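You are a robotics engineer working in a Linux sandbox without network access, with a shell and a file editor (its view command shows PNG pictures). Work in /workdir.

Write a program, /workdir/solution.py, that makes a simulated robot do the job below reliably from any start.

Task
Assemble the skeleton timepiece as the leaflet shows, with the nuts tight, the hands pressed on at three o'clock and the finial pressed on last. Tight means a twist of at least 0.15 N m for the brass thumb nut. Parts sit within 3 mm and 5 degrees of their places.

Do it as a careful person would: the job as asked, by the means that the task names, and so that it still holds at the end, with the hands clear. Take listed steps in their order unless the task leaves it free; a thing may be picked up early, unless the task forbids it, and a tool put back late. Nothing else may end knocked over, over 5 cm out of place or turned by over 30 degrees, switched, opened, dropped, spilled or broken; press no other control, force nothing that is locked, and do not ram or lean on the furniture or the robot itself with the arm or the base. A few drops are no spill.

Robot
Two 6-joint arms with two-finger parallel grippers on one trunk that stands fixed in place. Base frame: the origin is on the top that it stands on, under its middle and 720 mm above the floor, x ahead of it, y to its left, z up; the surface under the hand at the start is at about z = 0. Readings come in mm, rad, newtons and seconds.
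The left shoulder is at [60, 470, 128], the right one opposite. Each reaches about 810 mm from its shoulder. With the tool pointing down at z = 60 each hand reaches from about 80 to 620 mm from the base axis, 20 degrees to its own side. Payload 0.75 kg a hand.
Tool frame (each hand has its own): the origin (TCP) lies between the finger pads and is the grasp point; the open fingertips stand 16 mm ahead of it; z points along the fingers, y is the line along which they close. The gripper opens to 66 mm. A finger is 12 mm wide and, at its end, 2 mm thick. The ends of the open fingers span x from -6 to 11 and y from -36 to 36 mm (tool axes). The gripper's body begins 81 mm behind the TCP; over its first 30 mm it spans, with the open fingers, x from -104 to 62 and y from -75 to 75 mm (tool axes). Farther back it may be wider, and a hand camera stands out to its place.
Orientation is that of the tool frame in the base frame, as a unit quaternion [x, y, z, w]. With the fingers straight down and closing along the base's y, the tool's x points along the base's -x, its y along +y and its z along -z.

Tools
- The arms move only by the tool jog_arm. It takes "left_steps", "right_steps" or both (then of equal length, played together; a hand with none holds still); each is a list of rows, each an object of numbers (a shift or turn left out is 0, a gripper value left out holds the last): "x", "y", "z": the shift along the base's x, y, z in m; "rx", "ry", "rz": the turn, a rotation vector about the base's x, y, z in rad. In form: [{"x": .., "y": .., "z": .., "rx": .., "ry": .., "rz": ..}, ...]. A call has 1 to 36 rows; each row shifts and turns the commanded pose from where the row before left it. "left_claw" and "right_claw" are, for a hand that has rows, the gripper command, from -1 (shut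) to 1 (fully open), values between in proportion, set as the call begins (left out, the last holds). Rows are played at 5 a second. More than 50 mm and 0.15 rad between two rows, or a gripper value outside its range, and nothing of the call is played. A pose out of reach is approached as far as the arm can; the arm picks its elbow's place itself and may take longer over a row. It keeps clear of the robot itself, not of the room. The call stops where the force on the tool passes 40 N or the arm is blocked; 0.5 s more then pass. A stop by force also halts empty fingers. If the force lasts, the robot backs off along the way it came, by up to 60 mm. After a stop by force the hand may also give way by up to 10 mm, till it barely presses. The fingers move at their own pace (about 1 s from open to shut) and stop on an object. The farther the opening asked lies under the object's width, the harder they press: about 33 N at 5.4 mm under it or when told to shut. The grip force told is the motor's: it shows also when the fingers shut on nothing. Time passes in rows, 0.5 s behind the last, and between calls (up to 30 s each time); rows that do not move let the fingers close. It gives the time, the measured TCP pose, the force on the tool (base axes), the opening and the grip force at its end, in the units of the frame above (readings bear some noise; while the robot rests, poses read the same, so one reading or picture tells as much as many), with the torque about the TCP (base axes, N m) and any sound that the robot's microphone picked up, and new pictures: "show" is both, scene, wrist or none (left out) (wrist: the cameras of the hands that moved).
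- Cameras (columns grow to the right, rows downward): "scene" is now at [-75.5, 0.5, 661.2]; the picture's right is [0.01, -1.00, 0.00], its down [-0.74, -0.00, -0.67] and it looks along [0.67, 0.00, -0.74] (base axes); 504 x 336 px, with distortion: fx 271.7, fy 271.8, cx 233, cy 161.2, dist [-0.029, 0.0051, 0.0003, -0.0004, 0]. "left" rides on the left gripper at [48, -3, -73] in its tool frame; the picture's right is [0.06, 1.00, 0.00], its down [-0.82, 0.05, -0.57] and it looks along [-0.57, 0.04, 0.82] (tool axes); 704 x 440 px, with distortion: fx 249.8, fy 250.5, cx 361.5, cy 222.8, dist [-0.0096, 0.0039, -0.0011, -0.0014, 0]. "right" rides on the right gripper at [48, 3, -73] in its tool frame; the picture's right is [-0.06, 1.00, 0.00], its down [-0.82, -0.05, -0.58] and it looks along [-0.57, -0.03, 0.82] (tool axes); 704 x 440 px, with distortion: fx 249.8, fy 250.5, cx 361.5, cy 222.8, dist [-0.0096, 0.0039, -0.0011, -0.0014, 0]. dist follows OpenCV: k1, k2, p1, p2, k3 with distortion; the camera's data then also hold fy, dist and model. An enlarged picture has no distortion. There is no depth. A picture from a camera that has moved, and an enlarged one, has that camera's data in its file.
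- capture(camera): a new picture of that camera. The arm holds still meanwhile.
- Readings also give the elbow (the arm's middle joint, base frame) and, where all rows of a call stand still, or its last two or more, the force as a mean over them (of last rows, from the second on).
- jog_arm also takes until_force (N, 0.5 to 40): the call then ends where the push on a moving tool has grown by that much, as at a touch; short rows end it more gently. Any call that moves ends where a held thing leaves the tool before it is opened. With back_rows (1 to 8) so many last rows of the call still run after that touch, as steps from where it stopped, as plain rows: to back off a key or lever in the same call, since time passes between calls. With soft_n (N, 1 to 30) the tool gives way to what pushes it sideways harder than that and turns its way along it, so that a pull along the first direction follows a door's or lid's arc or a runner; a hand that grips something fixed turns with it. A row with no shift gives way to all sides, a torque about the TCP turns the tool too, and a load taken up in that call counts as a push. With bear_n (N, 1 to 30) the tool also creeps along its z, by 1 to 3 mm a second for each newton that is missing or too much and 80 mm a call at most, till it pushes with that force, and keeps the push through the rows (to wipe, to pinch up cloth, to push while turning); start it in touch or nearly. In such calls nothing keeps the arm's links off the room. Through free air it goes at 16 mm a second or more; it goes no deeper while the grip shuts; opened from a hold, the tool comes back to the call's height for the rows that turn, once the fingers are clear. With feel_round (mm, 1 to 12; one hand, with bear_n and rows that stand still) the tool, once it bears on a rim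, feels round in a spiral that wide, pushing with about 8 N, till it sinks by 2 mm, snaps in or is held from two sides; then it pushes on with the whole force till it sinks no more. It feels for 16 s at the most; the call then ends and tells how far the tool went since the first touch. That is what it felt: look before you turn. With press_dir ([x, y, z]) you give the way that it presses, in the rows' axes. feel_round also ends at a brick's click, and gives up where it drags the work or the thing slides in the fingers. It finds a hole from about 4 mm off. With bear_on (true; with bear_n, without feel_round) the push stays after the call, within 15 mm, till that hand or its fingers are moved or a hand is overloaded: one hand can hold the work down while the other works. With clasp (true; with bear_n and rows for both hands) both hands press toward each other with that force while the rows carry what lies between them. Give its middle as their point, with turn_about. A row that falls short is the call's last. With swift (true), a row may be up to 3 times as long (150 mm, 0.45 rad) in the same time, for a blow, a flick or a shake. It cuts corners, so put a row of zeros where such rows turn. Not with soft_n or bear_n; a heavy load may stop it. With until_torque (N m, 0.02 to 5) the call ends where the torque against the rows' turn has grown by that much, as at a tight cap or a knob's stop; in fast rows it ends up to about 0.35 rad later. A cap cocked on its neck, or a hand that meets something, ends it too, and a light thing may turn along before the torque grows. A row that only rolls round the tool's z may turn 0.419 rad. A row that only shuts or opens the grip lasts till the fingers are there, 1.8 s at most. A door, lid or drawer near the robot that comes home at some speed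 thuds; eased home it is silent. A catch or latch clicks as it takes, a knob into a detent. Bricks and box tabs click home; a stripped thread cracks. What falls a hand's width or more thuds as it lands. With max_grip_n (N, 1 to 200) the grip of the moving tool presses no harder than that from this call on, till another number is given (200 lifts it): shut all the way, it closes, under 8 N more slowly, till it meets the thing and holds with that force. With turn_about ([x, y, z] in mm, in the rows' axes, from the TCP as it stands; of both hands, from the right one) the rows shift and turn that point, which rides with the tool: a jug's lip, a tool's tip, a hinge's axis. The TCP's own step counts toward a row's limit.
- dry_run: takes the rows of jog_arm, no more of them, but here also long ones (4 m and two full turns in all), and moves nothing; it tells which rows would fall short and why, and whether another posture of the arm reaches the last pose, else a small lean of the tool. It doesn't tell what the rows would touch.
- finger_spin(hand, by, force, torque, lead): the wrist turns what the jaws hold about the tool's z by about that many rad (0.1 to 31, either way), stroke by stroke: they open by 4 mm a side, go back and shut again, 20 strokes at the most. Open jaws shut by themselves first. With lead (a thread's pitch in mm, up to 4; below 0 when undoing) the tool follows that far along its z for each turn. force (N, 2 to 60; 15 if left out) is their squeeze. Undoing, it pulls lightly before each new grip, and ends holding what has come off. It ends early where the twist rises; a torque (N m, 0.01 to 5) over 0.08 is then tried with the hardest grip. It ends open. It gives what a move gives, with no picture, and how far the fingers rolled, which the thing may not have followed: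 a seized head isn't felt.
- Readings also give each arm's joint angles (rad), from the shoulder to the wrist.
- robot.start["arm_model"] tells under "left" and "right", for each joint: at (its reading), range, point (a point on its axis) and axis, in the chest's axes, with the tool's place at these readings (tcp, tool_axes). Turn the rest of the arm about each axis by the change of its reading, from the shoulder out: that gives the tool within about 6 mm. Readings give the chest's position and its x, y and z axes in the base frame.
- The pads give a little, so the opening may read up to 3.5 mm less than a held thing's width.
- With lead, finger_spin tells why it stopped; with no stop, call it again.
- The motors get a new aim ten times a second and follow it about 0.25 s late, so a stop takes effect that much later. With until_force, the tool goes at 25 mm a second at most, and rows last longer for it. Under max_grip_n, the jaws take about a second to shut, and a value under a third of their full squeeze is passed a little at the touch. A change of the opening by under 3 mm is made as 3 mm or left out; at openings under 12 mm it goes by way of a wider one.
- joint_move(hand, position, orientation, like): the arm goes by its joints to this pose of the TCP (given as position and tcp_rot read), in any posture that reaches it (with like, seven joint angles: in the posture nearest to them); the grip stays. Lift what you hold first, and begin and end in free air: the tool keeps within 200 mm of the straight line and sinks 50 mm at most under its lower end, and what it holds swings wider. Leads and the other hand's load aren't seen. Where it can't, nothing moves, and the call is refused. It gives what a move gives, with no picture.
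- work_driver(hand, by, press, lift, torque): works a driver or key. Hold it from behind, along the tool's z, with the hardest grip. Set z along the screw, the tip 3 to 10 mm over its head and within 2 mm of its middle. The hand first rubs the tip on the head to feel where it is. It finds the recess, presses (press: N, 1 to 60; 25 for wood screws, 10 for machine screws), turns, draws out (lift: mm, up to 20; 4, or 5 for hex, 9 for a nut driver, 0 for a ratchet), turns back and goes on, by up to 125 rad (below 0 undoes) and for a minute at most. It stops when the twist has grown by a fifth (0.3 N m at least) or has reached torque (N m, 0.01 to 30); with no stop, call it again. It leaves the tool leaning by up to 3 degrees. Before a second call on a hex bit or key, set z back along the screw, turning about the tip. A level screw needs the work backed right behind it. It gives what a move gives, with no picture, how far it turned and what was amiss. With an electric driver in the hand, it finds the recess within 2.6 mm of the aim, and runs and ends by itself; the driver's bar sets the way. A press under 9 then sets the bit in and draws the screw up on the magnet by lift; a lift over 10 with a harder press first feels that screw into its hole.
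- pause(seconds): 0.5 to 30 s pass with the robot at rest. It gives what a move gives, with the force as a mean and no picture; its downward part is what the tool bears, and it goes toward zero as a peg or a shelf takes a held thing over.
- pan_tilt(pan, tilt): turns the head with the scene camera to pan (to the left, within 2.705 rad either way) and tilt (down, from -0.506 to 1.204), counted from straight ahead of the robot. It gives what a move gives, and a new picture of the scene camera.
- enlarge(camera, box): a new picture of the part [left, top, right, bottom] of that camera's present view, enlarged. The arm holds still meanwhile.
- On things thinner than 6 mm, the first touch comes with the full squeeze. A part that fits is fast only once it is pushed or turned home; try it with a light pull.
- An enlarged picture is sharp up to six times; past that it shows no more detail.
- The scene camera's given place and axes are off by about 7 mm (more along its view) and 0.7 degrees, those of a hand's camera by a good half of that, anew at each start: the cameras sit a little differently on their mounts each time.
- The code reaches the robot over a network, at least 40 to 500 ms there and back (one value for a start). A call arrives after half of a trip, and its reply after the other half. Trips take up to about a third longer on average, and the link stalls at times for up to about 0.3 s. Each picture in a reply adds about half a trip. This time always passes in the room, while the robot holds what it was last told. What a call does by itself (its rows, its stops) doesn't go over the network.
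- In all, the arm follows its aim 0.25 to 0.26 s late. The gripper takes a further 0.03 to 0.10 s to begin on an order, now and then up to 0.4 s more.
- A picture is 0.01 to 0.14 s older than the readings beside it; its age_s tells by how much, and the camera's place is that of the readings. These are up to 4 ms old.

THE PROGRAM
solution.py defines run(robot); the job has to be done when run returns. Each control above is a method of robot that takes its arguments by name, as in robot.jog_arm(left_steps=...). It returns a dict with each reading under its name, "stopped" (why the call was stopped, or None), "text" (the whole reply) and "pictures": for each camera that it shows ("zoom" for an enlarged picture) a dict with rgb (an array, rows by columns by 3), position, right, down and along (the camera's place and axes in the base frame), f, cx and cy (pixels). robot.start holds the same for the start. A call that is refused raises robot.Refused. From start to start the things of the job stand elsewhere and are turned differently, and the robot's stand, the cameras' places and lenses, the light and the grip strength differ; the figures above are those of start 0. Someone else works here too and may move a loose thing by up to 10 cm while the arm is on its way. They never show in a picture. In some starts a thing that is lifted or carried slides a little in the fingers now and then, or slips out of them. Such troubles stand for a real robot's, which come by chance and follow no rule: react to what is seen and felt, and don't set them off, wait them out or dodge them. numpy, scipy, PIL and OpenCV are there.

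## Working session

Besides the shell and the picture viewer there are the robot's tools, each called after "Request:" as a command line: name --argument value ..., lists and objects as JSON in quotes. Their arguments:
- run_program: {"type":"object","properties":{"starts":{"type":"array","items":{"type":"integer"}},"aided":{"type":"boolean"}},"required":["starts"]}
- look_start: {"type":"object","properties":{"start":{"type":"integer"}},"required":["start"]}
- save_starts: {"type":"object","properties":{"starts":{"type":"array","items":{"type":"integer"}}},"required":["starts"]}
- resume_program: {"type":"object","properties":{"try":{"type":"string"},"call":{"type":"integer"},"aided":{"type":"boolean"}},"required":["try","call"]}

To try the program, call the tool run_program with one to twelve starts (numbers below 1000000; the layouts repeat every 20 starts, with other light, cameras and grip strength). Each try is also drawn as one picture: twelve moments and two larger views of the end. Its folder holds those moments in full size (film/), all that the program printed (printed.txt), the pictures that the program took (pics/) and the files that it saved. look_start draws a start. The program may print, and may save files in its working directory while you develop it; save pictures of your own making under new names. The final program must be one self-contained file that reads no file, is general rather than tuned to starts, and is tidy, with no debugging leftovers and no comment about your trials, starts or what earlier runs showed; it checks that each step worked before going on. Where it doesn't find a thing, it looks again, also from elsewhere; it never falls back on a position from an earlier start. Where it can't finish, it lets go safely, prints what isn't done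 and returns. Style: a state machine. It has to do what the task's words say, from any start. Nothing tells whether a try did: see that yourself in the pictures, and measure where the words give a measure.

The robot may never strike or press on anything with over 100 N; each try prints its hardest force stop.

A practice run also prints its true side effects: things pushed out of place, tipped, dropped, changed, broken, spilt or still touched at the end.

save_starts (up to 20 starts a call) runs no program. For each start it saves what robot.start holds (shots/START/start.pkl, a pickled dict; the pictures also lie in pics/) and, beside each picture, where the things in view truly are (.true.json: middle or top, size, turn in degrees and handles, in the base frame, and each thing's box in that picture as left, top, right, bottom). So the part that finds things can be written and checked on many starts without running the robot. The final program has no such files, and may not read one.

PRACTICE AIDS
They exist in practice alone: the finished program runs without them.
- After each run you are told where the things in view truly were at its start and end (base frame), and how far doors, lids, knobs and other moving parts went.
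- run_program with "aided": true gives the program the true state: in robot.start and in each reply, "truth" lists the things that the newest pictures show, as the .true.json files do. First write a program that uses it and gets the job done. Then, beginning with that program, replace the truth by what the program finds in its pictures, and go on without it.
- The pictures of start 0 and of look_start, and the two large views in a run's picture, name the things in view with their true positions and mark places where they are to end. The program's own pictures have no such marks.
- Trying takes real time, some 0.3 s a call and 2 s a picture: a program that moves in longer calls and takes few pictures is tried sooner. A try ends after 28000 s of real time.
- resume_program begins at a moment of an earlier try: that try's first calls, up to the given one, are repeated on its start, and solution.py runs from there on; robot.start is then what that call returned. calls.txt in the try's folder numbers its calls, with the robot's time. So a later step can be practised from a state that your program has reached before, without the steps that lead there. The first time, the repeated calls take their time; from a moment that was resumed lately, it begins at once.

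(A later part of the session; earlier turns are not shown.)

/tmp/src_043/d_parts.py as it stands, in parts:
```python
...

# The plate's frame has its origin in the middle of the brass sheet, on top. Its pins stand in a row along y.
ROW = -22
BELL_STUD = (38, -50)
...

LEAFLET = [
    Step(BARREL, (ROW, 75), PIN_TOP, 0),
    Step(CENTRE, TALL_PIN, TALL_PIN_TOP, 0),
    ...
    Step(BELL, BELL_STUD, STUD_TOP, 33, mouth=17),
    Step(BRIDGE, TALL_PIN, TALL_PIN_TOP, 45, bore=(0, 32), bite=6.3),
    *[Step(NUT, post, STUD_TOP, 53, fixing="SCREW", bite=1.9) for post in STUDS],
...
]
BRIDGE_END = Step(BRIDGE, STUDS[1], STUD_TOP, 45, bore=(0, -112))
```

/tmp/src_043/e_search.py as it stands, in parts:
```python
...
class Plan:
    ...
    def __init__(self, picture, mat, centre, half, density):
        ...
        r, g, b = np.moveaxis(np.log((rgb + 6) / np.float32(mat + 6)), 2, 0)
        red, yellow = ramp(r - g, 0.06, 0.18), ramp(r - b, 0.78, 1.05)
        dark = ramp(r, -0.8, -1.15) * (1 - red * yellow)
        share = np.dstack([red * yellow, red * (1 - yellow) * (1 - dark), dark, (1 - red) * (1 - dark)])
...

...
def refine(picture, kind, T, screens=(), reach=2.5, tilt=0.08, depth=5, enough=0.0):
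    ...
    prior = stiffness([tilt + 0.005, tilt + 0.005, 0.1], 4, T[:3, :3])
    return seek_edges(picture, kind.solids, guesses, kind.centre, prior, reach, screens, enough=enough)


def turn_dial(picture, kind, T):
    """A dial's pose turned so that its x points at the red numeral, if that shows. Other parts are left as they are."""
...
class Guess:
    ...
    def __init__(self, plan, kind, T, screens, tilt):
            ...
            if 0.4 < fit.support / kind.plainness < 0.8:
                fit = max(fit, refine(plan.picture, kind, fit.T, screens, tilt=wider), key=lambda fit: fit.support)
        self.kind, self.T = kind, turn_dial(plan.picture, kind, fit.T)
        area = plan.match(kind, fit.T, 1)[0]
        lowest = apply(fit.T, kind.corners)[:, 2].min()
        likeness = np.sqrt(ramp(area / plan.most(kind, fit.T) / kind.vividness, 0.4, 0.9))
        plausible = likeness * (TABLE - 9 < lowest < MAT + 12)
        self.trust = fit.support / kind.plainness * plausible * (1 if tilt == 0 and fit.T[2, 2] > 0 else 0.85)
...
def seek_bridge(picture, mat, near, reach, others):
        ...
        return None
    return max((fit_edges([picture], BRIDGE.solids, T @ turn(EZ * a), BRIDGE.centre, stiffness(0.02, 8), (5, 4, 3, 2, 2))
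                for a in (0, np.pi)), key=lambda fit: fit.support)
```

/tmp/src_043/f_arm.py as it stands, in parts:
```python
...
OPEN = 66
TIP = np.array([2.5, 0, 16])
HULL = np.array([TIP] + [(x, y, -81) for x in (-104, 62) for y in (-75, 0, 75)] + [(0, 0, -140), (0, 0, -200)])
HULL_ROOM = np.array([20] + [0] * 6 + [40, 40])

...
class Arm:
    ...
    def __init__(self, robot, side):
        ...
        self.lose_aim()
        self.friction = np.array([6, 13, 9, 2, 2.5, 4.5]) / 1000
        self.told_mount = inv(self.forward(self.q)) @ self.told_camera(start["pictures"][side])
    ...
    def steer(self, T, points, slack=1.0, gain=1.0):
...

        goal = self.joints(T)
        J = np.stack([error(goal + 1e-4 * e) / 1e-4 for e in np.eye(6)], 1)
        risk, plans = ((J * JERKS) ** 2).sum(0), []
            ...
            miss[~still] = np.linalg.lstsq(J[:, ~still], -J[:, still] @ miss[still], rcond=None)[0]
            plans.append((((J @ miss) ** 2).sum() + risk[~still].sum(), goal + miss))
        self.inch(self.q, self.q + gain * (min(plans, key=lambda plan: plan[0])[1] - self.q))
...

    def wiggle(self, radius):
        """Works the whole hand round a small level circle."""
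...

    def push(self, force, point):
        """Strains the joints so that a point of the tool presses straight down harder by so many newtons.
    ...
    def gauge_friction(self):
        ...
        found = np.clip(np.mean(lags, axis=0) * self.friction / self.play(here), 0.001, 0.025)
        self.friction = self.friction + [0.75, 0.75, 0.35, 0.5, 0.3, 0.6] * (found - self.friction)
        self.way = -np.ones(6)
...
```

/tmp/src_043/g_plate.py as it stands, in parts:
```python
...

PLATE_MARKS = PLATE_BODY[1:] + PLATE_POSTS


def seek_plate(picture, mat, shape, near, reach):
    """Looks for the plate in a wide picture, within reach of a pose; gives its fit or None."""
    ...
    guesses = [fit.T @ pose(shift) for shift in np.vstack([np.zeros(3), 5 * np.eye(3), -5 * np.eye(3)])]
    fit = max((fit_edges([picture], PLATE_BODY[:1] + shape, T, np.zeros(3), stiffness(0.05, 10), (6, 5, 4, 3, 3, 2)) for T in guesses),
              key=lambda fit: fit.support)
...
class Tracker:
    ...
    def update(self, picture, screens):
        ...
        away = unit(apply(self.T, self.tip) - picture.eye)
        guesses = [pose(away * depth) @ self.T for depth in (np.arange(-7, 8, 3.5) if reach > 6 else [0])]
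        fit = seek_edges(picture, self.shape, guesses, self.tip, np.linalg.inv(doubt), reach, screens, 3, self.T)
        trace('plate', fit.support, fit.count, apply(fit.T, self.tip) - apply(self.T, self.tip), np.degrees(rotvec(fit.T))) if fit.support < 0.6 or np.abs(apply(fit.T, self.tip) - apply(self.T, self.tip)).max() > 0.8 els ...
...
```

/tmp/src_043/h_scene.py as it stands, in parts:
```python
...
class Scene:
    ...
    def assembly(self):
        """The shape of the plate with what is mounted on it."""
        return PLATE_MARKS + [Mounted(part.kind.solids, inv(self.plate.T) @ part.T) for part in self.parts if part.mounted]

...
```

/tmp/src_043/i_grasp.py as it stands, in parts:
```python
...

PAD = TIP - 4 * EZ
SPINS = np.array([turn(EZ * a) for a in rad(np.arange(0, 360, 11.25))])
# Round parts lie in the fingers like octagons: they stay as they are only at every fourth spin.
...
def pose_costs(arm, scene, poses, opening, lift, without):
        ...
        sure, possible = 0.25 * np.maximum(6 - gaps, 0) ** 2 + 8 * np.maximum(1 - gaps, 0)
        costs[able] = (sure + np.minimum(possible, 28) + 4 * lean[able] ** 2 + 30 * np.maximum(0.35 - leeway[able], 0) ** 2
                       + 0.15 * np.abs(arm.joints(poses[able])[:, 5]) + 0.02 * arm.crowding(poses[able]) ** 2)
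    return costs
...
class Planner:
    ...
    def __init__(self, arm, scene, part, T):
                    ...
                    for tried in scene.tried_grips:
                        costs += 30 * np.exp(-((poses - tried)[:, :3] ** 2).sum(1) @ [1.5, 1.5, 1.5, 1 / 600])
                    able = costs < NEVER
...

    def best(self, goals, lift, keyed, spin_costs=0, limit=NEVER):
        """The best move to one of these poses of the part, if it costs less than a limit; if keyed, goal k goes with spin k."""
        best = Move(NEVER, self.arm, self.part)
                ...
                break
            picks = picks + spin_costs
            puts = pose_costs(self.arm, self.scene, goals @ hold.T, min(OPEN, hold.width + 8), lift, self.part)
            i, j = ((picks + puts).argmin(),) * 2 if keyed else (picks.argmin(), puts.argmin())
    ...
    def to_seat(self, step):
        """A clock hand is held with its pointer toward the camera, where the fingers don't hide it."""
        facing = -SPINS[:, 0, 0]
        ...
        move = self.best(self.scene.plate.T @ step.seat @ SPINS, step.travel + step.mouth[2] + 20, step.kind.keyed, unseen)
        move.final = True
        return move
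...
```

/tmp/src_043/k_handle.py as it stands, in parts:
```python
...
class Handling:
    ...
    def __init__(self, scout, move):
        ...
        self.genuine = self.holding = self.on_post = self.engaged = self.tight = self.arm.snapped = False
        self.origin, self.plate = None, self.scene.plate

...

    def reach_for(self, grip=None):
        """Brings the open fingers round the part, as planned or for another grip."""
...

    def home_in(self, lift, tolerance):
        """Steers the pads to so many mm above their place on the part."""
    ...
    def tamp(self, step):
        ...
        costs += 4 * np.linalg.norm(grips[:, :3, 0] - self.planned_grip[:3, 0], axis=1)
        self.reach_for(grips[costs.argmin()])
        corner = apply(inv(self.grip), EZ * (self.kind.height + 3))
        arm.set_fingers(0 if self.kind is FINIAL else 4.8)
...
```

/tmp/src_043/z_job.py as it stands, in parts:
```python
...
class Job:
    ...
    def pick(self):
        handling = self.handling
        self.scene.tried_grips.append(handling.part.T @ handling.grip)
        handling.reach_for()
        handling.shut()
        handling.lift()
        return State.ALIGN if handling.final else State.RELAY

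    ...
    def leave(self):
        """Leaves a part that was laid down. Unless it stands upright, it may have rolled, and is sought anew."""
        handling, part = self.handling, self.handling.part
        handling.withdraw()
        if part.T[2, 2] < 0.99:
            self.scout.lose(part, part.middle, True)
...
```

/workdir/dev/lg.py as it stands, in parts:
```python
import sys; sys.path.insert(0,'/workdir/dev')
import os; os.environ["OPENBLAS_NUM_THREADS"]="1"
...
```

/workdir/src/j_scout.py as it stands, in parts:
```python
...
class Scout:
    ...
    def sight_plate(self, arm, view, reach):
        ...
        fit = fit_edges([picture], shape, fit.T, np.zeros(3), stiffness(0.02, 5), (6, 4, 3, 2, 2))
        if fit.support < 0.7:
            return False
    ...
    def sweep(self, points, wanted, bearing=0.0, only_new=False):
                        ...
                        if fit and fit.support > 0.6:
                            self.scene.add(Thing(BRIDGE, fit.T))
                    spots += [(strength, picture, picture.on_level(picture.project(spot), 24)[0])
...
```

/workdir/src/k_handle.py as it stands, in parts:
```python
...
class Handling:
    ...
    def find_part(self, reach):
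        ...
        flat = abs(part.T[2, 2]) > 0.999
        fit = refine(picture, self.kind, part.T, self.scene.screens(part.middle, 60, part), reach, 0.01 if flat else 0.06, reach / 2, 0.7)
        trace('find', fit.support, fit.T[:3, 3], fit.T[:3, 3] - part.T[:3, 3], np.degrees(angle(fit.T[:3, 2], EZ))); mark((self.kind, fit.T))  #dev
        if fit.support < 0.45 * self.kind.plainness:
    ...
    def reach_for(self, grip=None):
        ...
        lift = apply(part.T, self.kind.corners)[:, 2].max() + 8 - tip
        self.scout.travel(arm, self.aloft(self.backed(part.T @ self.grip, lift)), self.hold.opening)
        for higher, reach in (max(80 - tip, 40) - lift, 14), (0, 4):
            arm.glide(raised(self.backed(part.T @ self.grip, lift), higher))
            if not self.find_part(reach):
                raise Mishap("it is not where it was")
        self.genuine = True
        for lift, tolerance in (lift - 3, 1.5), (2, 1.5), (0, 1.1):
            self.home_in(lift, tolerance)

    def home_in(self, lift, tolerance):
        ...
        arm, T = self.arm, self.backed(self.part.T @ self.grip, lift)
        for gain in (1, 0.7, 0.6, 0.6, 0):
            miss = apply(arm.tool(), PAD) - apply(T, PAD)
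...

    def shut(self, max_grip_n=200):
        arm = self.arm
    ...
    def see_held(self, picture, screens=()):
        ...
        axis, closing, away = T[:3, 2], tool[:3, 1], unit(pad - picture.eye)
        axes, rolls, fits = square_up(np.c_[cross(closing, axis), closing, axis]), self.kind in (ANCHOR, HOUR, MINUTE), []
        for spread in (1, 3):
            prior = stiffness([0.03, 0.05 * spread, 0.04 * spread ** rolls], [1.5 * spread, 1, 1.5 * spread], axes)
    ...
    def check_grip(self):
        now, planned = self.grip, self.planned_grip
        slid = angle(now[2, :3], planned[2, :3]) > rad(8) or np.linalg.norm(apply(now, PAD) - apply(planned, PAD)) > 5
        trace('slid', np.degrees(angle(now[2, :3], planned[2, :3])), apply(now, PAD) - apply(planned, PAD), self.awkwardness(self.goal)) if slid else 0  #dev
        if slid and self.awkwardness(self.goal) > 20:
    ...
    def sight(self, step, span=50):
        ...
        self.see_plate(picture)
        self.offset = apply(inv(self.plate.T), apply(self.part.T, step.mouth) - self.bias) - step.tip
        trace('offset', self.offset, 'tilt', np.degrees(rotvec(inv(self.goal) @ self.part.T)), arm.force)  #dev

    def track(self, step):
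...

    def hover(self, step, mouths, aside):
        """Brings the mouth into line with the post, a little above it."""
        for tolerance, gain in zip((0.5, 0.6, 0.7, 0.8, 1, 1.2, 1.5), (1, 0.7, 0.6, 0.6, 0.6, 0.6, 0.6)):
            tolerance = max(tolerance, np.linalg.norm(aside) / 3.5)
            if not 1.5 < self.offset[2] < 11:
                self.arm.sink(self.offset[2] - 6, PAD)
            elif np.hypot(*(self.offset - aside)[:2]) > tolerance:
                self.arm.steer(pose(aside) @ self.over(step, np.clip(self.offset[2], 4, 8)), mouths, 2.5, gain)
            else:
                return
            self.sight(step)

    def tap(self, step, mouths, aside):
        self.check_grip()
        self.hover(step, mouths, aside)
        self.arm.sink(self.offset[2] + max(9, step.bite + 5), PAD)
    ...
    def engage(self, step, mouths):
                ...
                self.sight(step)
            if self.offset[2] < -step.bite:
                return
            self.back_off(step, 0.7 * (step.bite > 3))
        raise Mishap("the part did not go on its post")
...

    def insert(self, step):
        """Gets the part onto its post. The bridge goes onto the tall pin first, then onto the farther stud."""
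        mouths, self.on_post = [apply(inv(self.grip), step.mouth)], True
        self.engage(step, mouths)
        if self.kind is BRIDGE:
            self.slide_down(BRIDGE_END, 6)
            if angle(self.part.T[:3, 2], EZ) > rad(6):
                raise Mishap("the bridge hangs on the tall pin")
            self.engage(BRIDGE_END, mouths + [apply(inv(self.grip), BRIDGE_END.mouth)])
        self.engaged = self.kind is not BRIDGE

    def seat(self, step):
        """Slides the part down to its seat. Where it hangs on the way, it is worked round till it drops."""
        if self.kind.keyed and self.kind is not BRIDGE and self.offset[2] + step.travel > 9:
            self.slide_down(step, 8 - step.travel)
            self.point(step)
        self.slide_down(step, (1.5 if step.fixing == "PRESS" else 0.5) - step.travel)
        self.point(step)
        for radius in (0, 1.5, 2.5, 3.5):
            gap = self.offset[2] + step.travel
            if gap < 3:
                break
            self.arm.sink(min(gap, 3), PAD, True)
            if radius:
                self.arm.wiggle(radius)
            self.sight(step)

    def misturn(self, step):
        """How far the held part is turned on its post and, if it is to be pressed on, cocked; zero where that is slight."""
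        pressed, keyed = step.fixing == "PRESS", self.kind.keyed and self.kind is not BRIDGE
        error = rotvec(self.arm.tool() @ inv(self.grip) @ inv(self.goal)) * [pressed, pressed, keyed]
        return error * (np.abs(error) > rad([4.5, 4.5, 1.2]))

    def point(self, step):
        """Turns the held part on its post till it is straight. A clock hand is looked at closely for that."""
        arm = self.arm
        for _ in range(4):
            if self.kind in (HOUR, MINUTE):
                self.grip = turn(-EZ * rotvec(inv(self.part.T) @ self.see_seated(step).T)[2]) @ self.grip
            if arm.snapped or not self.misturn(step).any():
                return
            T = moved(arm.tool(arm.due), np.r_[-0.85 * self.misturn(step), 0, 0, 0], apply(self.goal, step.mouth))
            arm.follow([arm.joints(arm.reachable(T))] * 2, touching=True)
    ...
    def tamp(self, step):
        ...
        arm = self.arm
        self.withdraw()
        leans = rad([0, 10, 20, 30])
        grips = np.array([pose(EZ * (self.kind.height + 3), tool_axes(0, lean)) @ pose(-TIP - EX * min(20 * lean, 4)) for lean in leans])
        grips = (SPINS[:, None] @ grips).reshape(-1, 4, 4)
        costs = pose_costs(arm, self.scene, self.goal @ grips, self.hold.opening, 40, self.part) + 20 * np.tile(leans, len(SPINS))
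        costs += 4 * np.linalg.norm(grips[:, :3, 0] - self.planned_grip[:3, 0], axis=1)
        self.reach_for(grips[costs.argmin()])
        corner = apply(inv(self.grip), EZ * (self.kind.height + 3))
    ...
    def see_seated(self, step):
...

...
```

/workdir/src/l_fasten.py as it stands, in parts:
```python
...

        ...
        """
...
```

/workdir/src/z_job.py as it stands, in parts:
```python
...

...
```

View /workdir/view/m.png

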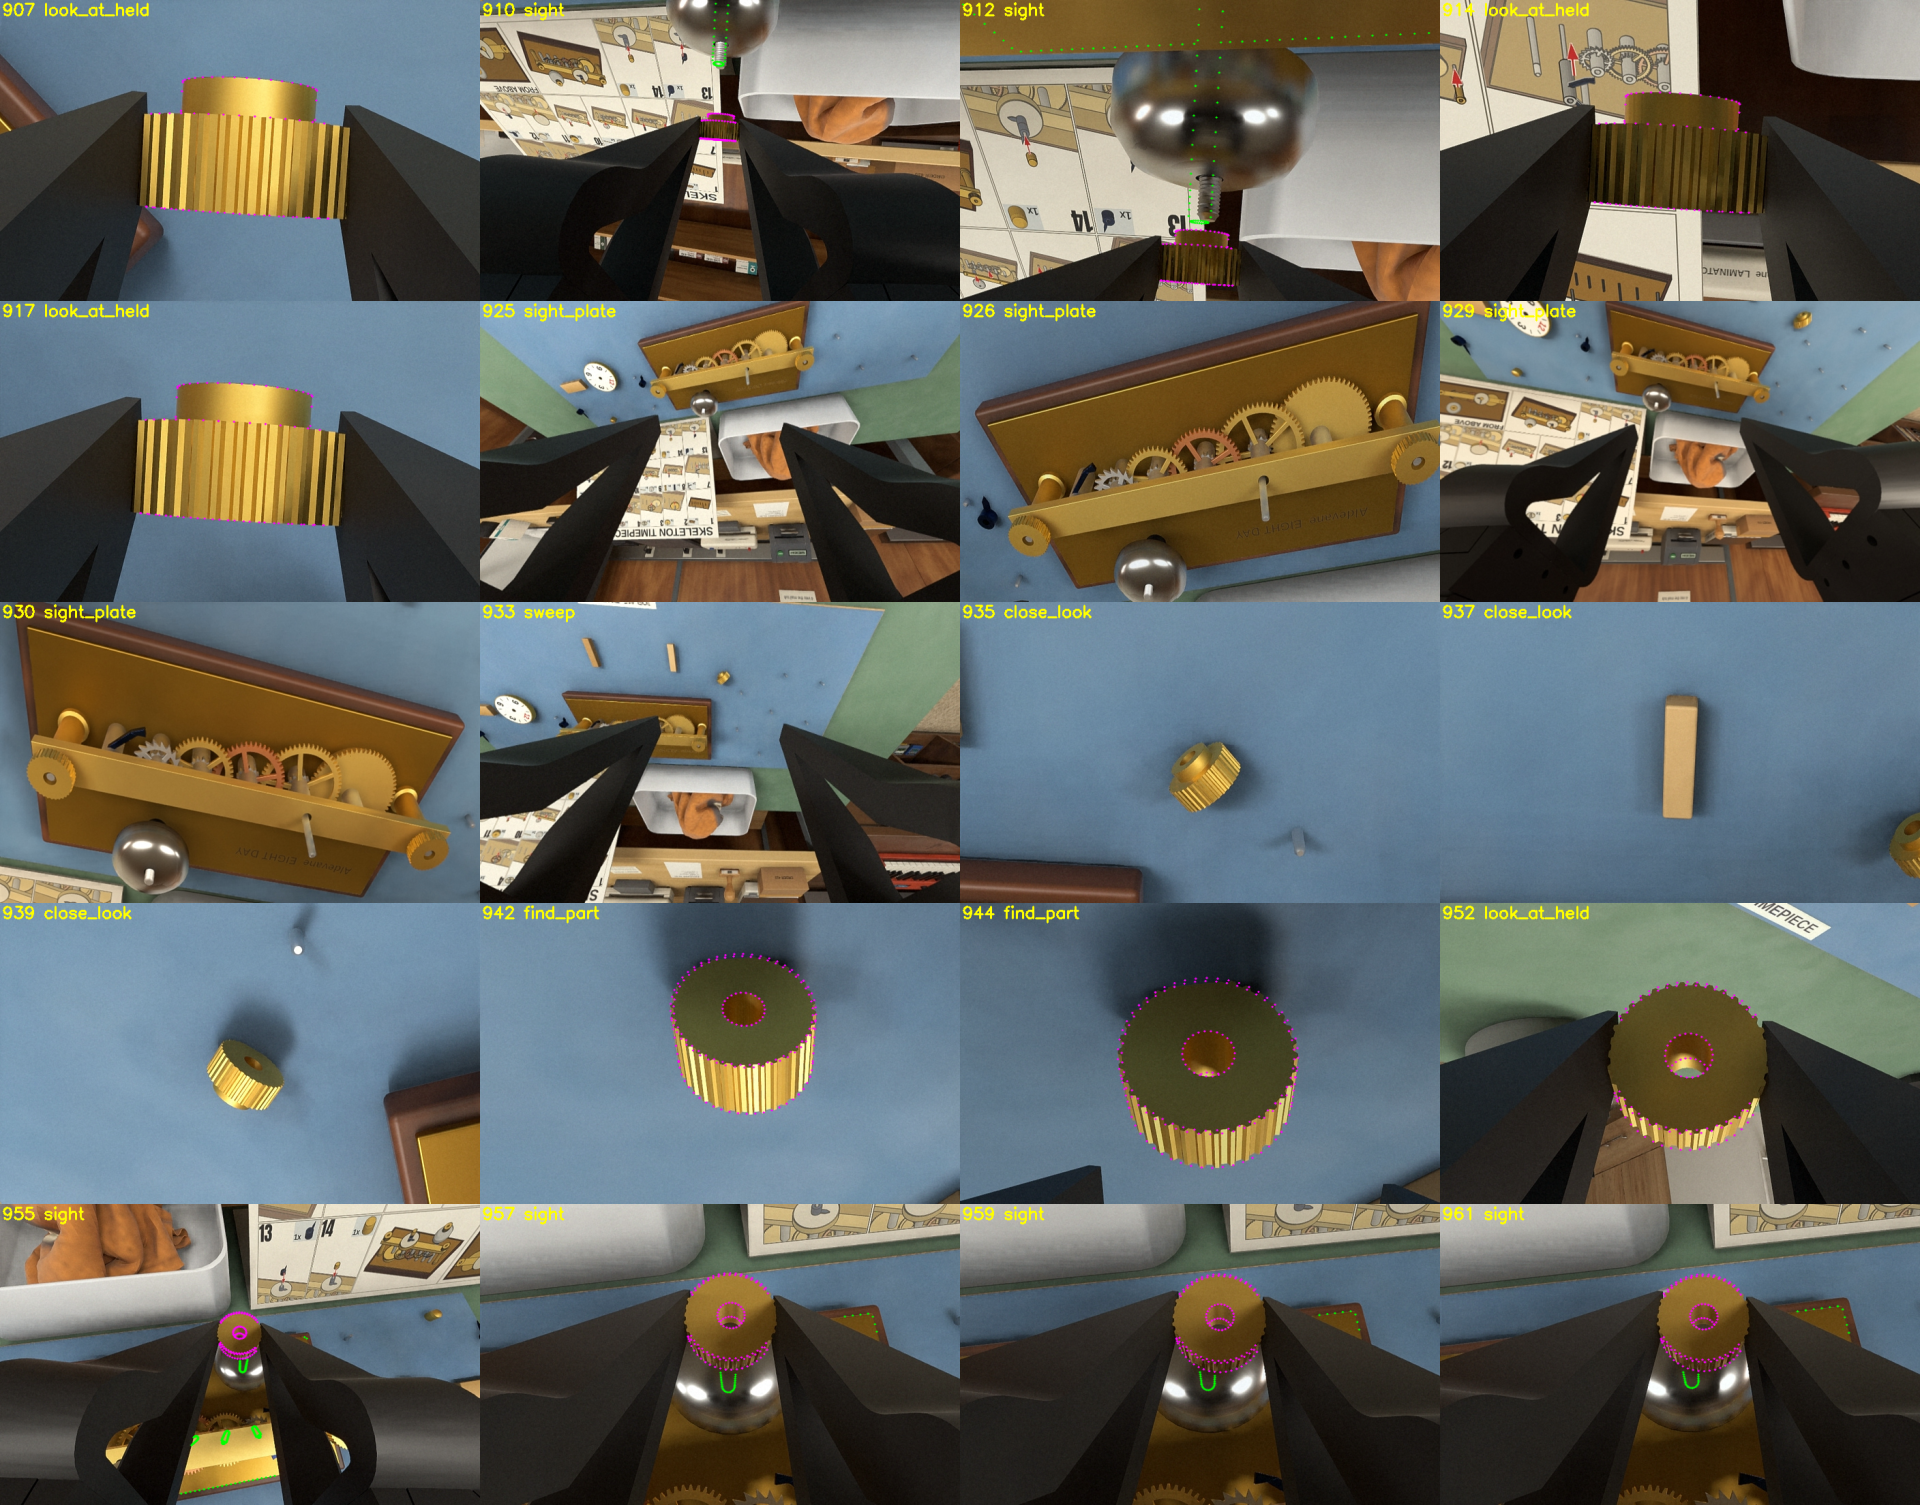

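```bash
cd /workdir/dev && cat > /tmp/e1.py <<'E'
import sys; sys.path.insert(0,'/workdir/dev')
from ed import *
# 1 plate
sub('g_plate.py','PLATE_MARKS = PLATE_BODY[1:] + PLATE_POSTS\n\n\n','PLATE_MARKS = PLATE_BODY[1:] + PLATE_POSTS  #dev\n')
sub('g_plate.py','PLATE_BODY[:1] + shape, T','shape, T')
sub('h_scene.py','return PLATE_MARKS + [','return PLATE.solids + [')
sub('g_plate.py','np.arange(-7, 8, 3.5) if reach > 6','np.arange(-9, 10, 3) if reach > 6')
sub('g_plate.py','reach, screens, 3, self.T)','reach, screens, len(guesses), self.T)')
sub('j_scout.py','if fit.support < 0.7:','if fit.support < 0.65:')
# glare
sub('e_search.py','''        red, yellow = ramp(r - g, 0.06, 0.18), ramp(r - b, 0.78, 1.05)
''','''        glaring = ramp(rgb[..., :2].min(2), 225, 245) * ramp(rgb[..., :2].min(2) - rgb[..., 2], 30, 60)
        red, yellow = np.maximum(ramp(r - g, 0.06, 0.18), glaring), np.maximum(ramp(r - b, 0.78, 1.05), glaring)
''')
sub('e_search.py','''        plausible = likeness * (TABLE''','''        unmistakable = ramp(fit.support / kind.plainness, 0.6, 0.9) * (kind.radius > 26)
        plausible = max(likeness, unmistakable) * (TABLE''')
# pointers
sub('d_parts.py','''
# The plate's frame has''','''POINTED = (ANCHOR, HOUR, MINUTE)

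# The plate's frame has''')
sub('e_search.py','''def turn_dial(picture, kind, T):''','''def turn_pointed(picture, kind, fit, screens):
    """A poor fit of a part with a pointer or arms is tried again all the way round its bore."""
    if kind not in POINTED or fit.support > 0.74 * kind.plainness:
        return fit
    guesses = [fit.T @ turn(EZ * yaw) for yaw in np.arange(0, 2 * np.pi, 0.1)]
    prior = stiffness([0.02, 0.02, 0.1], 1.5, fit.T[:3, :3])
    other = seek_edges(picture, kind.solids, guesses, kind.centre, prior, 0.8, screens, 4, enough=0)
    return other if other.support > fit.support + 0.07 else fit


def turn_dial(picture, kind, T):''')
sub('e_search.py','''    return seek_edges(picture, kind.solids, guesses, kind.centre, prior, reach, screens, enough=enough)''',
'''    return seek_edges(picture, kind.solids, guesses, kind.centre, prior, reach, screens, enough=enough)''')
sub('e_search.py','''    return max((fit_edges([picture], BRIDGE.solids, T @ turn(EZ * a), BRIDGE.centre, stiffness(0.02, 8), (5, 4, 3, 2, 2))
                for a in (0, np.pi)), key=lambda fit: fit.support)
''','''    return fit_edges([picture], BRIDGE.solids, T, BRIDGE.centre, stiffness(0.02, 8), (5, 4, 3, 2, 2))


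def turn_bridge(picture, T):
    """The bridge's pose, the way round in which a close picture shows its middle hole."""
    def hole(T):
        centres = np.array([[x, y, 0] for x in np.arange(-4, 4.1) for y in np.arange(-8, 8.1)]) + LEAFLET[10].mouth
        inner, outer = (picture.sample(picture.tone, picture.project(apply(T, centres[:, None] + ring(r, BRIDGE.height, 12)))) for r in (2, 4.3))
        return np.sort(np.linalg.norm(inner - outer, axis=2), axis=1)[:, 3].max()

    return max(T, T @ turn(EZ * np.pi), key=hole)
''')
sub('e_search.py','+ LEAFLET[10].mouth','+ BRIDGE_MIDDLE.mouth')
sub('d_parts.py','''LEAFLET = [
''','''BRIDGE_MIDDLE = Step(BRIDGE, TALL_PIN, TALL_PIN_TOP, 45, bore=(0, 32), bite=5.5)
BRIDGE_END = Step(BRIDGE, STUDS[1], STUD_TOP, 45, bore=(0, -112))
LEAFLET = [
''')
sub('d_parts.py','''    Step(BRIDGE, TALL_PIN, TALL_PIN_TOP, 45, bore=(0, 32), bite=6.3),''','''    BRIDGE_MIDDLE,''')
sub('d_parts.py',''']
BRIDGE_END = Step(BRIDGE, STUDS[1], STUD_TOP, 45, bore=(0, -112))
''',''']
''')
sub('j_scout.py','''                            self.scene.add(Thing(BRIDGE, fit.T))''','''                            closer = arm.picture(apply(fit.T, ring(55, 0, 8)))
                            self.scene.add(Thing(BRIDGE, turn_bridge(closer, fit.T)))''')
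# arm
sub('f_arm.py','np.array([6, 13, 9, 2, 2.5, 4.5]) / 1000','np.array([6, 12.3, 9, 2, 2.5, 4.5]) / 1000')
sub('f_arm.py','[0.75, 0.75, 0.35, 0.5, 0.3, 0.6]','[0.75, 0.3, 0.35, 0.5, 0.3, 0.6]')
sub('f_arm.py','''        goal = self.joints(T)
        J =''','''        T = self.reachable(T)
        goal = self.joints(T)
        J =''')
sub('f_arm.py','plans.append((((J @ miss) ** 2).sum() + risk','plans.append(((error(goal + miss) ** 2).sum() + risk')
between('f_arm.py','    def wiggle(self','    def push(self','''    def wiggle(self, radius, sway=0.0):
        """Works the whole hand twice round a small level circle, swaying it to and fro about the upright."""
        phases, T = np.linspace(0, 4 * np.pi, 17), self.tool(self.due)
        twists = [[0, 0, sway * np.sin(1.5 * a), radius * np.cos(a), radius * np.sin(a), 0] for a in phases] + [[0] * 6] * 2
        self.follow([self.joints(moved(T, np.array(twist, float), apply(T, PAD))) for twist in twists], touching=True)

''')
sub('f_arm.py','''TIP = np.array([2.5, 0, 16])
''','''TIP = np.array([2.5, 0, 16])
PAD = TIP - 4 * EZ
''')
sub('i_grasp.py','PAD = TIP - 4 * EZ\n','')
# planning
sub('i_grasp.py','''        costs[able] = (sure + np.minimum(possible, 28) + 4 * lean[able] ** 2 + 30 * np.maximum(0.35 - leeway[able], 0) ** 2
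                       + 0.15 * np.abs(arm.joints(poses[able])[:, 5]) + 0.02 * arm.crowding(poses[able]) ** 2)''',
'''        q = arm.joints(poses[able])
        stretch = np.maximum(arm.range[2, 0] + 0.35 - q[:, 2], 0)
        costs[able] = (sure + np.minimum(possible, 28) + 4 * lean[able] ** 2 + 30 * np.maximum(0.35 - leeway[able], 0) ** 2
                       + 80 * stretch ** 2 + 0.15 * np.abs(q[:, 5]) + 0.02 * arm.crowding(poses[able]) ** 2)''')
sub('i_grasp.py','costs += 30 * np.exp(','costs += 13 * np.exp(')
sub('i_grasp.py','''    def best(self, goals, lift, keyed, spin_costs=0, limit=NEVER):
        """The best move to one of these poses of the part, if it costs less than a limit; if keyed, goal k goes with spin k."""''',
'''    def best(self, goals, lift, keyed, spin_costs=0, limit=NEVER, pitch_cost=0):
        """The best move to one of these poses of the part, if it costs less than a limit; if keyed, goal k goes with spin k."""''')
sub('i_grasp.py','picks = picks + spin_costs\n','picks = picks + spin_costs + pitch_cost * np.arcsin(np.sin(hold.pitch)) ** 2\n')
between('i_grasp.py','''        """A clock hand is held with''','        move.final = True','''        """Leaning fingers see and press badly. A clock hand is held with its pointer toward the camera."""
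        facing = -SPINS[:, 0, 0]
        unseen = np.where(facing > 0.6, 16 * (1 - facing), NEVER) * (step.kind in (HOUR, MINUTE))
        move = self.best(self.scene.plate.T @ step.seat @ SPINS, step.travel + step.mouth[2] + 20, step.kind.keyed, unseen,
                         pitch_cost=36 if step.fixing == "PRESS" else 10)
''')
# handling
sub('k_handle.py','''        fit = refine(picture, self.kind, part.T, self.scene.screens(part.middle, 60, part), reach, 0.01 if flat else 0.06, reach / 2, 0.7)
''','''        screens = self.scene.screens(part.middle, 60, part)
        fit = refine(picture, self.kind, part.T, screens, reach, 0.01 if flat else 0.06, reach / 2, 0.7)
        fit = turn_pointed(picture, self.kind, fit, screens)
''')
sub('k_handle.py','''        self.scout.travel(arm, self.aloft(self.backed(part.T @ self.grip, lift)), self.hold.opening)
        for higher''','''        self.scout.travel(arm, self.aloft(self.backed(part.T @ self.grip, lift)), self.hold.opening)
        expected = part.T
        for higher''')
sub('k_handle.py','''        self.genuine = True
        for lift''','''        self.genuine = True
        if self.kind.keyed and angle(part.T[:3, 0], expected[:3, 0]) > rad(17):
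            raise Mishap("it does not point as it did")
        for lift''')
between('k_handle.py','        for gain in (1, 0.7, 0.6, 0.6, 0):','    def shut(','''        high = 0
        for gain in (1, 0.7, 0.6, 0.6, 0):
            miss = apply(arm.tool(), PAD) - apply(T, PAD)
            aside, high = np.hypot(*miss[:2]), (high + 1) * (miss[2] > 3)
            trace('  reach', lift, gain, miss, arm.load()) if gain < 0.65 else 0  #dev
            if aside < tolerance and abs(miss[2]) < max(tolerance, 1.1 + lift / 2):
                return
            if high and arm.load() > 10 or high > 2 and gain == 0 and lift < 3:
                raise Mishap("the fingers were stopped on their way down")
            if 0 < gain < 1 and aside < tolerance + 0.5 and abs(miss[2]) > 2:
                arm.sink(0.75 * miss[2], PAD)
            elif gain:
                arm.steer(T, PAD, 0.4 + lift / 6, gain)
        if aside > 5:
            raise Mishap("the fingers could not be brought round it")

''')
sub('k_handle.py','self.kind in (ANCHOR, HOUR, MINUTE), []','self.kind in POINTED, []')
sub('k_handle.py','self.kind in (ANCHOR, HOUR, MINUTE)\n','self.kind in POINTED\n')
sub('k_handle.py','''        slid = angle(now[2, :3], planned[2, :3]) > rad(8) or np.linalg.norm(apply(now, PAD) - apply(planned, PAD)) > 5
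''','''        turned = np.linalg.norm(rotvec(now @ inv(planned))) if self.kind.keyed else angle(now[2, :3], planned[2, :3])
        slid = turned > rad(8) or np.linalg.norm(apply(now, PAD) - apply(planned, PAD)) > 5
''')
sub('k_handle.py','''        self.offset = apply(inv(self.plate.T), apply(self.part.T, step.mouth) - self.bias) - step.tip
        trace('offset', self.offset, 'tilt', np.degrees(rotvec(inv(self.goal) @ self.part.T)), arm.force)  #dev
''','''        self.measure(step)
        trace('offset', self.offset, 'tilt', np.degrees(rotvec(inv(self.goal) @ self.part.T)), arm.force)  #dev

    def measure(self, step):
        self.offset = apply(inv(self.plate.T), apply(self.part.T, step.mouth) - self.bias) - step.tip

    def astray(self, aside=np.zeros(3)):
        """How far the mouth is out of line with the post, or with a place beside it."""
        return np.hypot(*(self.offset - aside @ self.plate.T[:3, :3])[:2])
''')
between('k_handle.py','    def hover(self','    def tap(self','''    def hover(self, step, mouths, aside):
        """Brings the mouth into line with the post, a little above it. A part that is on another post is not lifted."""
        lowest = -np.inf if self.engaged else 1.5
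        for tolerance, gain in zip((0.5, 0.6, 0.7, 0.8, 1, 1.2, 1.5), (1, 0.7, 0.6, 0.6, 0.6, 0.6, 0.6)):
            if not lowest < self.offset[2] < 11:
                self.arm.sink(self.offset[2] - 6, PAD)
            elif self.astray(aside) > max(tolerance + 0.3 * self.engaged, np.linalg.norm(aside) / 3.5):
                self.arm.steer(pose(aside) @ self.over(step, np.clip(self.offset[2], lowest + 2.5, 8)), mouths, 2.5, gain)
            else:
                return
            self.sight(step)
        if self.astray(aside) > 5:
            raise Mishap("the part could not be brought into line")

''')
sub('k_handle.py','''            if self.offset[2] < -step.bite:
                return
            self.back_off''','''            if self.offset[2] < -step.bite and self.astray() < 5.5:
                return
            self.back_off''')
between('k_handle.py','    def insert(self, step):','    def misturn(self','''    def insert(self, step):
        """Gets the part onto its post. The bridge goes onto the tall pin first, and down it till it is just over the studs."""
        self.on_post = True
        self.engage(step, [apply(inv(self.grip), step.mouth)])
        if self.kind is BRIDGE:
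            self.slide_down(BRIDGE_END, 6)
            if angle(self.part.T[:3, 2], EZ) > rad(6):
                raise Mishap("the bridge hangs on the tall pin")
        self.engaged = True

    def meet_studs(self):
        """Lines the bridge up with the studs, and works it over their tips."""
        arm = self.arm
        self.measure(BRIDGE_END)
        for radius in (0, 1, 1.5, 2, 1.5, 2.5):
            if self.offset[2] < -BRIDGE_END.bite:
                return
            if radius:
                arm.relax()
            self.hover(BRIDGE_END, apply(inv(self.grip), [BRIDGE_MIDDLE.mouth, BRIDGE_END.mouth]), np.zeros(3))
            arm.sink(max(self.offset[2], 0) + 9, PAD)
            if radius:
                arm.wiggle(radius, radius / 110)
            self.sight(BRIDGE_END)

    def gap(self):
        """How far the held part, or the higher end of the bridge, is above its seat."""
        ends = np.outer([-1, 1], BRIDGE_END.mouth) * (self.kind is BRIDGE)
        return apply(inv(pose(self.bias) @ self.goal) @ self.part.T, ends)[:, 2].max()

    def seat(self, step):
        """Slides the part down to its seat. Where it hangs on the way, it is worked round till it drops."""
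        if self.kind is BRIDGE:
            self.meet_studs()
        elif self.kind.keyed and self.gap() > 9:
            self.slide_down(step, 8 - step.travel)
            self.point(step)
        self.slide_down(step, (1.5 if step.fixing == "PRESS" else 0.5) - step.travel)
        if self.astray() > 5.5:
            self.engaged = False
            raise Mishap("the part has gone down beside its post")
        self.point(step)
        for radius in (0, 1.5, 2.5, 3.5):
            if self.gap() < 3:
                break
            self.arm.sink(min(self.gap(), 3), PAD, True)
            if radius:
                self.arm.wiggle(radius, radius / 160 * (self.kind is BRIDGE))
            self.sight(step)

''')
sub('k_handle.py','''                   for height in np.arange(-2, 15, 2) for yaw''','''                   for height in np.arange(-2, 21 if self.kind is BRIDGE else 15, 2) for yaw''')
sub('k_handle.py','''                      key=lambda fit: fit.support)
        fit.T = turn_dial''','''                      key=lambda fit: fit.support)
            fit = turn_pointed(picture, self.kind, fit, screens)
        fit.T = turn_dial''')
sub('k_handle.py','''    def plate_has_strayed(self):''','''    def take_again(self, step):
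        """Takes hold of the part on its post. One that points aside may need another grip."""
        self.withdraw()
        if self.kind in POINTED:
            move = Planner(self.arm, self.scene, self.part, self.part.T).to_seat(step)
            if move.cost < NEVER:
                self.hold, self.planned_grip = move.hold, move.grip
        self.reach_for()
        self.shut()
        self.sight(step)

    def plate_has_strayed(self):''')
sub('z_job.py','''            self.handling.withdraw()
            self.handling.reach_for()
            self.handling.shut()
            self.handling.sight(self.step)
''','''            self.handling.take_again(self.step)
''')
sub('z_job.py','''                handling.on_post = False
                return State.PUT_BACK''','''                return State.PUT_BACK''')
sub('k_handle.py','''        self.withdraw()
        with suppress(Mishap):
            self.look_at_held()
        self.goal, tool = self.origin''','''        self.withdraw()
        if self.arm.opening < self.hold.least:
            raise Mishap("the part has left the fingers")
        self.on_post = False
        with suppress(Mishap):
            self.look_at_held()
        self.goal, tool = self.origin''')
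sub('z_job.py','''        gap, askew = handling.inspect(self.step, near)
''','''        gap, askew = handling.inspect(self.step, near)
        handling.engaged = True
''')
# nuts
sub('l_fasten.py','self.friction, self.turns, self.wrings, self.heights = 0.1, 0, 0, []','self.friction, self.turns, self.wrings, self.heights, self.idle = 0.1, 0, 0, [], [0.03] * 2')
between('l_fasten.py','        while room > 0.1 and','            T = moved(','''        while room > 0.1 and sum(twist > RESISTING for twist in twists) < 9:
            step = 0.02 if max(twists[-2:]) > RESISTING else 0.03 if wary and len(twists) < 5 else 0.19
''')
sub('l_fasten.py','''            if min(twists[-3:]) > RESISTING and np.mean(twists[-3:]) > TIGHT:
''','''            self.idle += [twists[-1]] * (twists[-1] < RESISTING)
            if min(twists[-3:]) > RESISTING and np.mean(twists[-3:]) > TIGHT + np.clip(np.median(self.idle), 0, 0.04):
''')
sub('l_fasten.py','''tells whether it withstands enough.

''','''tells whether it withstands enough.

        What the twist reads while the nut runs freely does not count.
''')
E
python /tmp/e1.py; cd ..; grep -n "BRIDGE_END =" src/*; sed -n 120,166p src/d_parts.py
```

```text
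src/d_parts.py:148:BRIDGE_END = Step(BRIDGE, STUDS[1], STUD_TOP, 45, bore=(0, -112))

def stud(at):
    return [Round(STEEL, 0, 52, 3, edges="bw", at=at), Round(STEEL, 52, STUD_TOP - 0.6, 3, edges="w", at=at),
            Round(STEEL, STUD_TOP - 0.6, STUD_TOP, 3, 2.4, edges="t", at=at)]


PLATE_BODY = [Slab(BRASS, -22, -5, rectangle(72.2, 134.4), 8), Slab(BRASS, -1.4, 0, rectangle(65.05, 127.55), 4)]
PLATE_POSTS = sum([pin((ROW, y), PIN_TOP) for y in (75, 4, -26, -53, -80)] + [stud(at) for at in STUDS],
                  pin(TALL_PIN, TALL_PIN_TOP))
PLATE = Kind("plate", PLATE_BODY + PLATE_POSTS, keyed=True)
KINDS = [BARREL, CENTRE, THIRD, FOURTH, ESCAPE, ANCHOR, STEM, PILLAR, BELL, NUT, DIAL, HOUR, MINUTE, FINIAL]


class Step:
    """One step of the leaflet: which part goes on which post, how high it sits, and which way it points.

    `mouth` is how high in the part its bore begins, `bite` how deep the post has to go in to be surely in the bore.
    """

    def __init__(self, kind, post, top, height, yaw=0, fixing="SEAT", mouth=0, bore=(0, 0), bite=3.5):
        self.kind, self.fixing, self.bite = kind, fixing, bite
        self.tip = np.array([*post, top], float)
        self.mouth = np.array([*bore, mouth], float)
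        self.seat = pose([*post, height], rot(EZ * rad(yaw))) @ pose([-bore[0], -bore[1], 0])
        self.travel = top - height - mouth


BRIDGE_MIDDLE = Step(BRIDGE, TALL_PIN, TALL_PIN_TOP, 45, bore=(0, 32), bite=5.5)
BRIDGE_END = Step(BRIDGE, STUDS[1], STUD_TOP, 45, bore=(0, -112))
LEAFLET = [
    Step(BARREL, (ROW, 75), PIN_TOP, 0),
    Step(CENTRE, TALL_PIN, TALL_PIN_TOP, 0),
    Step(THIRD, (ROW, 4), PIN_TOP, 0),
    Step(FOURTH, (ROW, -26), PIN_TOP, 0),
    Step(ESCAPE, (ROW, -53), PIN_TOP, 0),
    Step(ANCHOR, (ROW, -80), PIN_TOP, 0),
    Step(STEM, BELL_STUD, STUD_TOP, 0),
    *[Step(PILLAR, post, STUD_TOP, 0) for post in STUDS[:2]],
    Step(BELL, BELL_STUD, STUD_TOP, 33, mouth=17),
    BRIDGE_MIDDLE,
    *[Step(NUT, post, STUD_TOP, 53, fixing="SCREW", bite=1.9) for post in STUDS],
    Step(DIAL, TALL_PIN, TALL_PIN_TOP, 49, mouth=4),
    Step(HOUR, TALL_PIN, TALL_PIN_TOP, 63, yaw=-90, fixing="PRESS"),
    Step(MINUTE, TALL_PIN, TALL_PIN_TOP, 73, fixing="PRESS"),
    Step(FINIAL, TALL_PIN, TALL_PIN_TOP, 83, fixing="PRESS", bite=1.9),
]
```

```bash
cd /workdir/dev && cat > /tmp/e2.py <<'E'
import sys; sys.path.insert(0,'/workdir/dev')
from ed import *
sub('i_grasp.py','pitch_cost * np.arcsin(np.sin(hold.pitch)) ** 2','pitch_cost * hold.pitch ** 2')
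between('k_handle.py','    def reach_for(self','    def home_in(','''    def approach(self, grip=None):
        """Brings the open fingers over the part, as planned or for another grip, finding it anew on the way."""
        arm, part = self.arm, self.part
        self.grip = self.planned_grip if grip is None else grip
        tip = apply(part.T @ self.grip, TIP)[2]
        self.clearance = lift = apply(part.T, self.kind.corners)[:, 2].max() + 8 - tip
        self.scout.travel(arm, self.aloft(self.backed(part.T @ self.grip, lift)), self.hold.opening)
        for higher, reach in (max(80 - tip, 40) - lift, 14), (0, 4):
            arm.glide(raised(self.backed(part.T @ self.grip, lift), higher))
            pointing = part.T[:3, 0]
            if not self.find_part(reach):
                raise Mishap("it is not where it was")
            self.genuine = True
            if self.kind.keyed and not self.on_post and angle(part.T[:3, 0], pointing) > rad(17):
                return False
        return True

    def close_in(self):
        for lift, tolerance in (self.clearance - 3, 1.5), (2, 1.5), (0, 1.1):
            self.home_in(lift, tolerance)

''')
sub('k_handle.py','''        """Brings the open fingers over the part, as planned or for another grip, finding it anew on the way."""''',
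'''        """Brings the open fingers over the part, finding it anew on the way; tells whether the grip still suits it."""''')
sub('k_handle.py','''            self.genuine = True
            if self.kind.keyed and not self.on_post and angle(part.T[:3, 0], pointing) > rad(17):
                return False
        return True
''','''            if self.kind.keyed and not self.on_post and angle(part.T[:3, 0], pointing) > rad(17):
                return False
        self.genuine = True
        return True
''')
sub('k_handle.py','self.origin, self.plate = None, self.scene.plate','self.origin, self.plate, self.clearance = None, self.scene.plate, 0')
sub('k_handle.py','        self.reach_for(grips[costs.argmin()])\n','        self.approach(grips[costs.argmin()])\n        self.close_in()\n')
sub('k_handle.py','        self.reach_for()\n','        self.approach()\n        self.close_in()\n')
sub('l_fasten.py','        self.reach_for()\n','        self.approach()\n        self.close_in()\n')
sub('z_job.py','''        self.scene.tried_grips.append(handling.part.T @ handling.grip)
        handling.reach_for()
''','''        self.scene.tried_grips.append(handling.part.T @ handling.grip)
        if not handling.approach():
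            return State.LEAVE
        handling.close_in()
''')
sub('z_job.py','''"""Leaves a part that was laid down. Unless it stands upright, it may have rolled, and is sought anew."""''','''"""Leaves a part on the bench. If it was laid down other than upright, it may have rolled, and is sought anew."""''')
sub('z_job.py','if part.T[2, 2] < 0.99:','if handling.origin and part.T[2, 2] < 0.99:')
E
python /tmp/e2.py; cd ..; cat dev/build.py; cp dev/sol.py /tmp/sol_043.py; python dev/build.py; cd dev; cat > c2.py <<'E'
from lg import *
B={k.name:k for k in KINDS+[BRIDGE,PLATE]}
for run in sorted(glob.glob('/workdir/runs/04[23]_start*')):
    run=run.split('/')[-1]; L=load(run); out=[]
    for e in L:
        M=e.get('marks',[])
        if e['tag']=='find_part' and M and M[0][0]=='bridge bar' and M[0][1][2,3]<40 and len(out)<1:
            p=pic(e); T=M[0][1]
            def hole(T):
                centres = np.array([[x, y, 0] for x in np.arange(-4, 4.1) for y in np.arange(-8, 8.1)]) + BRIDGE_MIDDLE.mouth
                inner, outer = (p.sample(p.tone, p.project(apply(T, centres[:, None] + ring(r, BRIDGE.height, 12)))) for r in (2, 4.3))
                return np.sort(np.linalg.norm(inner - outer, axis=2), axis=1)[:, 3].max().round()
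            out.append((round(np.degrees(heading(T[:3,0]))),hole(T),hole(T@turn(EZ*np.pi))))
    for e in L:
        if e['tag']=='sweep' and e['call']<140:
            p=pic(e); pt=p.on_level(p.project(e['tool'][:3,3]+[0,0,0])*0+p.centre,20)[0]
            f=seek_bridge(p,e['mat'],pose([280,0,20]),100,[])
            if f and f.support>0.6: out.append((round(np.degrees(heading(f.T[:3,0]))),hole(f.T),hole(f.T@turn(EZ*np.pi)))); break
    print(run,[tuple(map(int,o)) for o in out])
L=load('043_start32')
for e in L:
    if e['call'] in (1249,1251,1286,1288,1229,1231):
        p=pic(e); T=e['marks'][0][1]; f=refine(p,HOUR,T,(),4,0.01,2,0.7); t=time.time(); g=turn_pointed(p,HOUR,f,()); print(e['call'],f.support,g.support,np.degrees(heading(g.T[:3,0])),time.time()-t,[t['yaw'] for t in e['truth'] if 'hour' in t['name']])
E
python c2.py
```

```text
"""build.py            -> dev/sol.py only
build.py dev [exp.py] -> solution.py with dev tail (and an experiment)
build.py final        -> clean solution.py"""
import glob,sys
src=''.join(open(f).read() for f in sorted(glob.glob('/workdir/src/*.py')))
open('/workdir/dev/sol.py','w').write(src)
if len(sys.argv)>1:
    if sys.argv[1]=='dev': src+=open('/workdir/dev/tail.py').read()+''.join(open(f).read() for f in sys.argv[2:])
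    else: src=''.join(l for l in src.splitlines(True) if not l.rstrip().endswith('#dev'))
    open('/workdir/solution.py','w').write(src)
042_start20 [(0, 265, 3), (0, 43, 3)]
042_start23 [(-1, 223, 3), (0, 67, 3)]
042_start25 [(0, 216, 3), (0, 37, 23)]
042_start26 [(-1, 235, 3), (0, 81, 2)]
042_start27 [(0, 255, 4), (0, 5, 9)]
042_start28 [(-1, 238, 3), (0, 29, 2)]
042_start29 [(180, 3, 168), (0, 29, 21)]
042_start31 [(0, 29, 2)]
043_start21 [(0, 250, 3), (0, 75, 2)]
043_start22 [(0, 238, 3), (0, 24, 2)]
043_start24 [(0, 274, 5), (0, 47, 3)]
043_start30 [(0, 258, 4), (0, 77, 23)]
043_start32 [(-1, 304, 2), (0, 74, 3)]
043_start33 [(0, 70, 8)]
043_start36 [(0, 274, 2), (0, 91, 2)]
043_start37 [(0, 236, 3), (1, 57, 2)]
1229 0.8834586726465706 0.8834586726465706 170.44489238129285 1.0251998901367188e-05 [172.0]
1231 0.7545810590835812 0.7545810590835812 170.67131632518465 1.1205673217773438e-05 [172.0]
1249 0.6223625607295991 0.8518600255543262 164.5758760281472 0.07377505302429199 [165.0]
1251 0.6242837318526421 0.78852475740053 164.0114381279217 0.07376766204833984 [165.0]
1286 0.6128407817839924 0.8184586325418282 161.20414093606414 0.07614755630493164 [163.0]
1288 0.6945459243645333 0.6945459243645333 172.70938428903014 8.106231689453125e-06 [163.0]
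```

```bash
cd /workdir/dev && python - <<'E'
from ed import *
sub('e_search.py','fit.support > 0.74 * kind.plainness','fit.support > 0.85 * kind.plainness')
E
python build.py; cat > c3.py <<'E'
from lg import *
B={k.name:k for k in KINDS+[BRIDGE,PLATE]}
NM={'hour hand':'short hour pointer','minute hand':'long minute pointer'}
n=0
for run in sorted(glob.glob('/workdir/runs/04[23]_start*')):
    run=run.split('/')[-1]; L=load(run); snaps=[(int(l.split()[0]),int(l.split()[2])) for l in open(f'/workdir/runs/{run}/snaps.txt')]
    for e in L:
        M=e.get('marks',[])
        if e['tag'] in('find_part','see_seated') and M and B[M[-1][0]] in POINTED:
            k=B[M[-1][0]]; T=M[-1][1]; p=pic(e); done=[d for c,d in snaps if c<=e['call']][-1]
            scr=[(PLATE.solids+[Mounted(s.kind.solids,s.seat) for s in LEAFLET[:done]],M[0][1])] if len(M)>1 else []
            f=fit_edges([p],k.solids,T,k.centre,stiffness([0.02,0.02,0.1],[1,1,3]),(2,2),scr); g=turn_pointed(p,k,f,scr); n+=1
            if g is not f: print(run,e['call'],e['tag'],k.name,'%.2f %.2f'%(f.support,g.support),round(np.degrees(heading(f.T[:3,0]))),round(np.degrees(heading(g.T[:3,0]))),[t['yaw'] for t in e['truth'] if t['name']==NM.get(k.name,k.name)])
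print(n)
E
python c3.py
```

```text
042_start25 1301 see_seated minute hand 0.65 0.72 0 -114 []
042_start25 1304 see_seated minute hand 0.65 0.72 1 64 []
043_start21 1119 find_part minute hand 0.64 0.77 84 -88 [-4.0]
043_start32 1249 find_part hour hand 0.62 0.85 -174 165 [165.0]
043_start32 1251 find_part hour hand 0.63 0.79 -168 164 [165.0]
043_start32 1286 find_part hour hand 0.60 0.82 -173 161 [163.0]
043_start32 1288 find_part hour hand 0.64 0.84 -179 4 [163.0]
043_start32 1331 see_seated hour hand 0.29 0.40 -102 -12 [-110.0]
043_start32 1365 see_seated hour hand 0.55 0.65 -85 172 [-87.0]
043_start32 1368 see_seated hour hand 0.68 0.78 -93 113 [-90.0]
043_start37 1172 see_seated hour hand 0.64 0.81 -66 -3 [-55.0]
043_start37 1192 see_seated hour hand 0.69 0.82 -55 -49 [-48.0]
043_start37 1196 find_part hour hand 0.62 0.74 -60 -48 [-48.0]
043_start37 1198 find_part hour hand 0.64 0.76 -53 154 [-48.0]
043_start37 1208 see_seated hour hand 0.69 0.83 -51 12 [-47.0]
043_start37 1228 see_seated hour hand 0.70 0.82 -52 -11 [-47.0]
244
```

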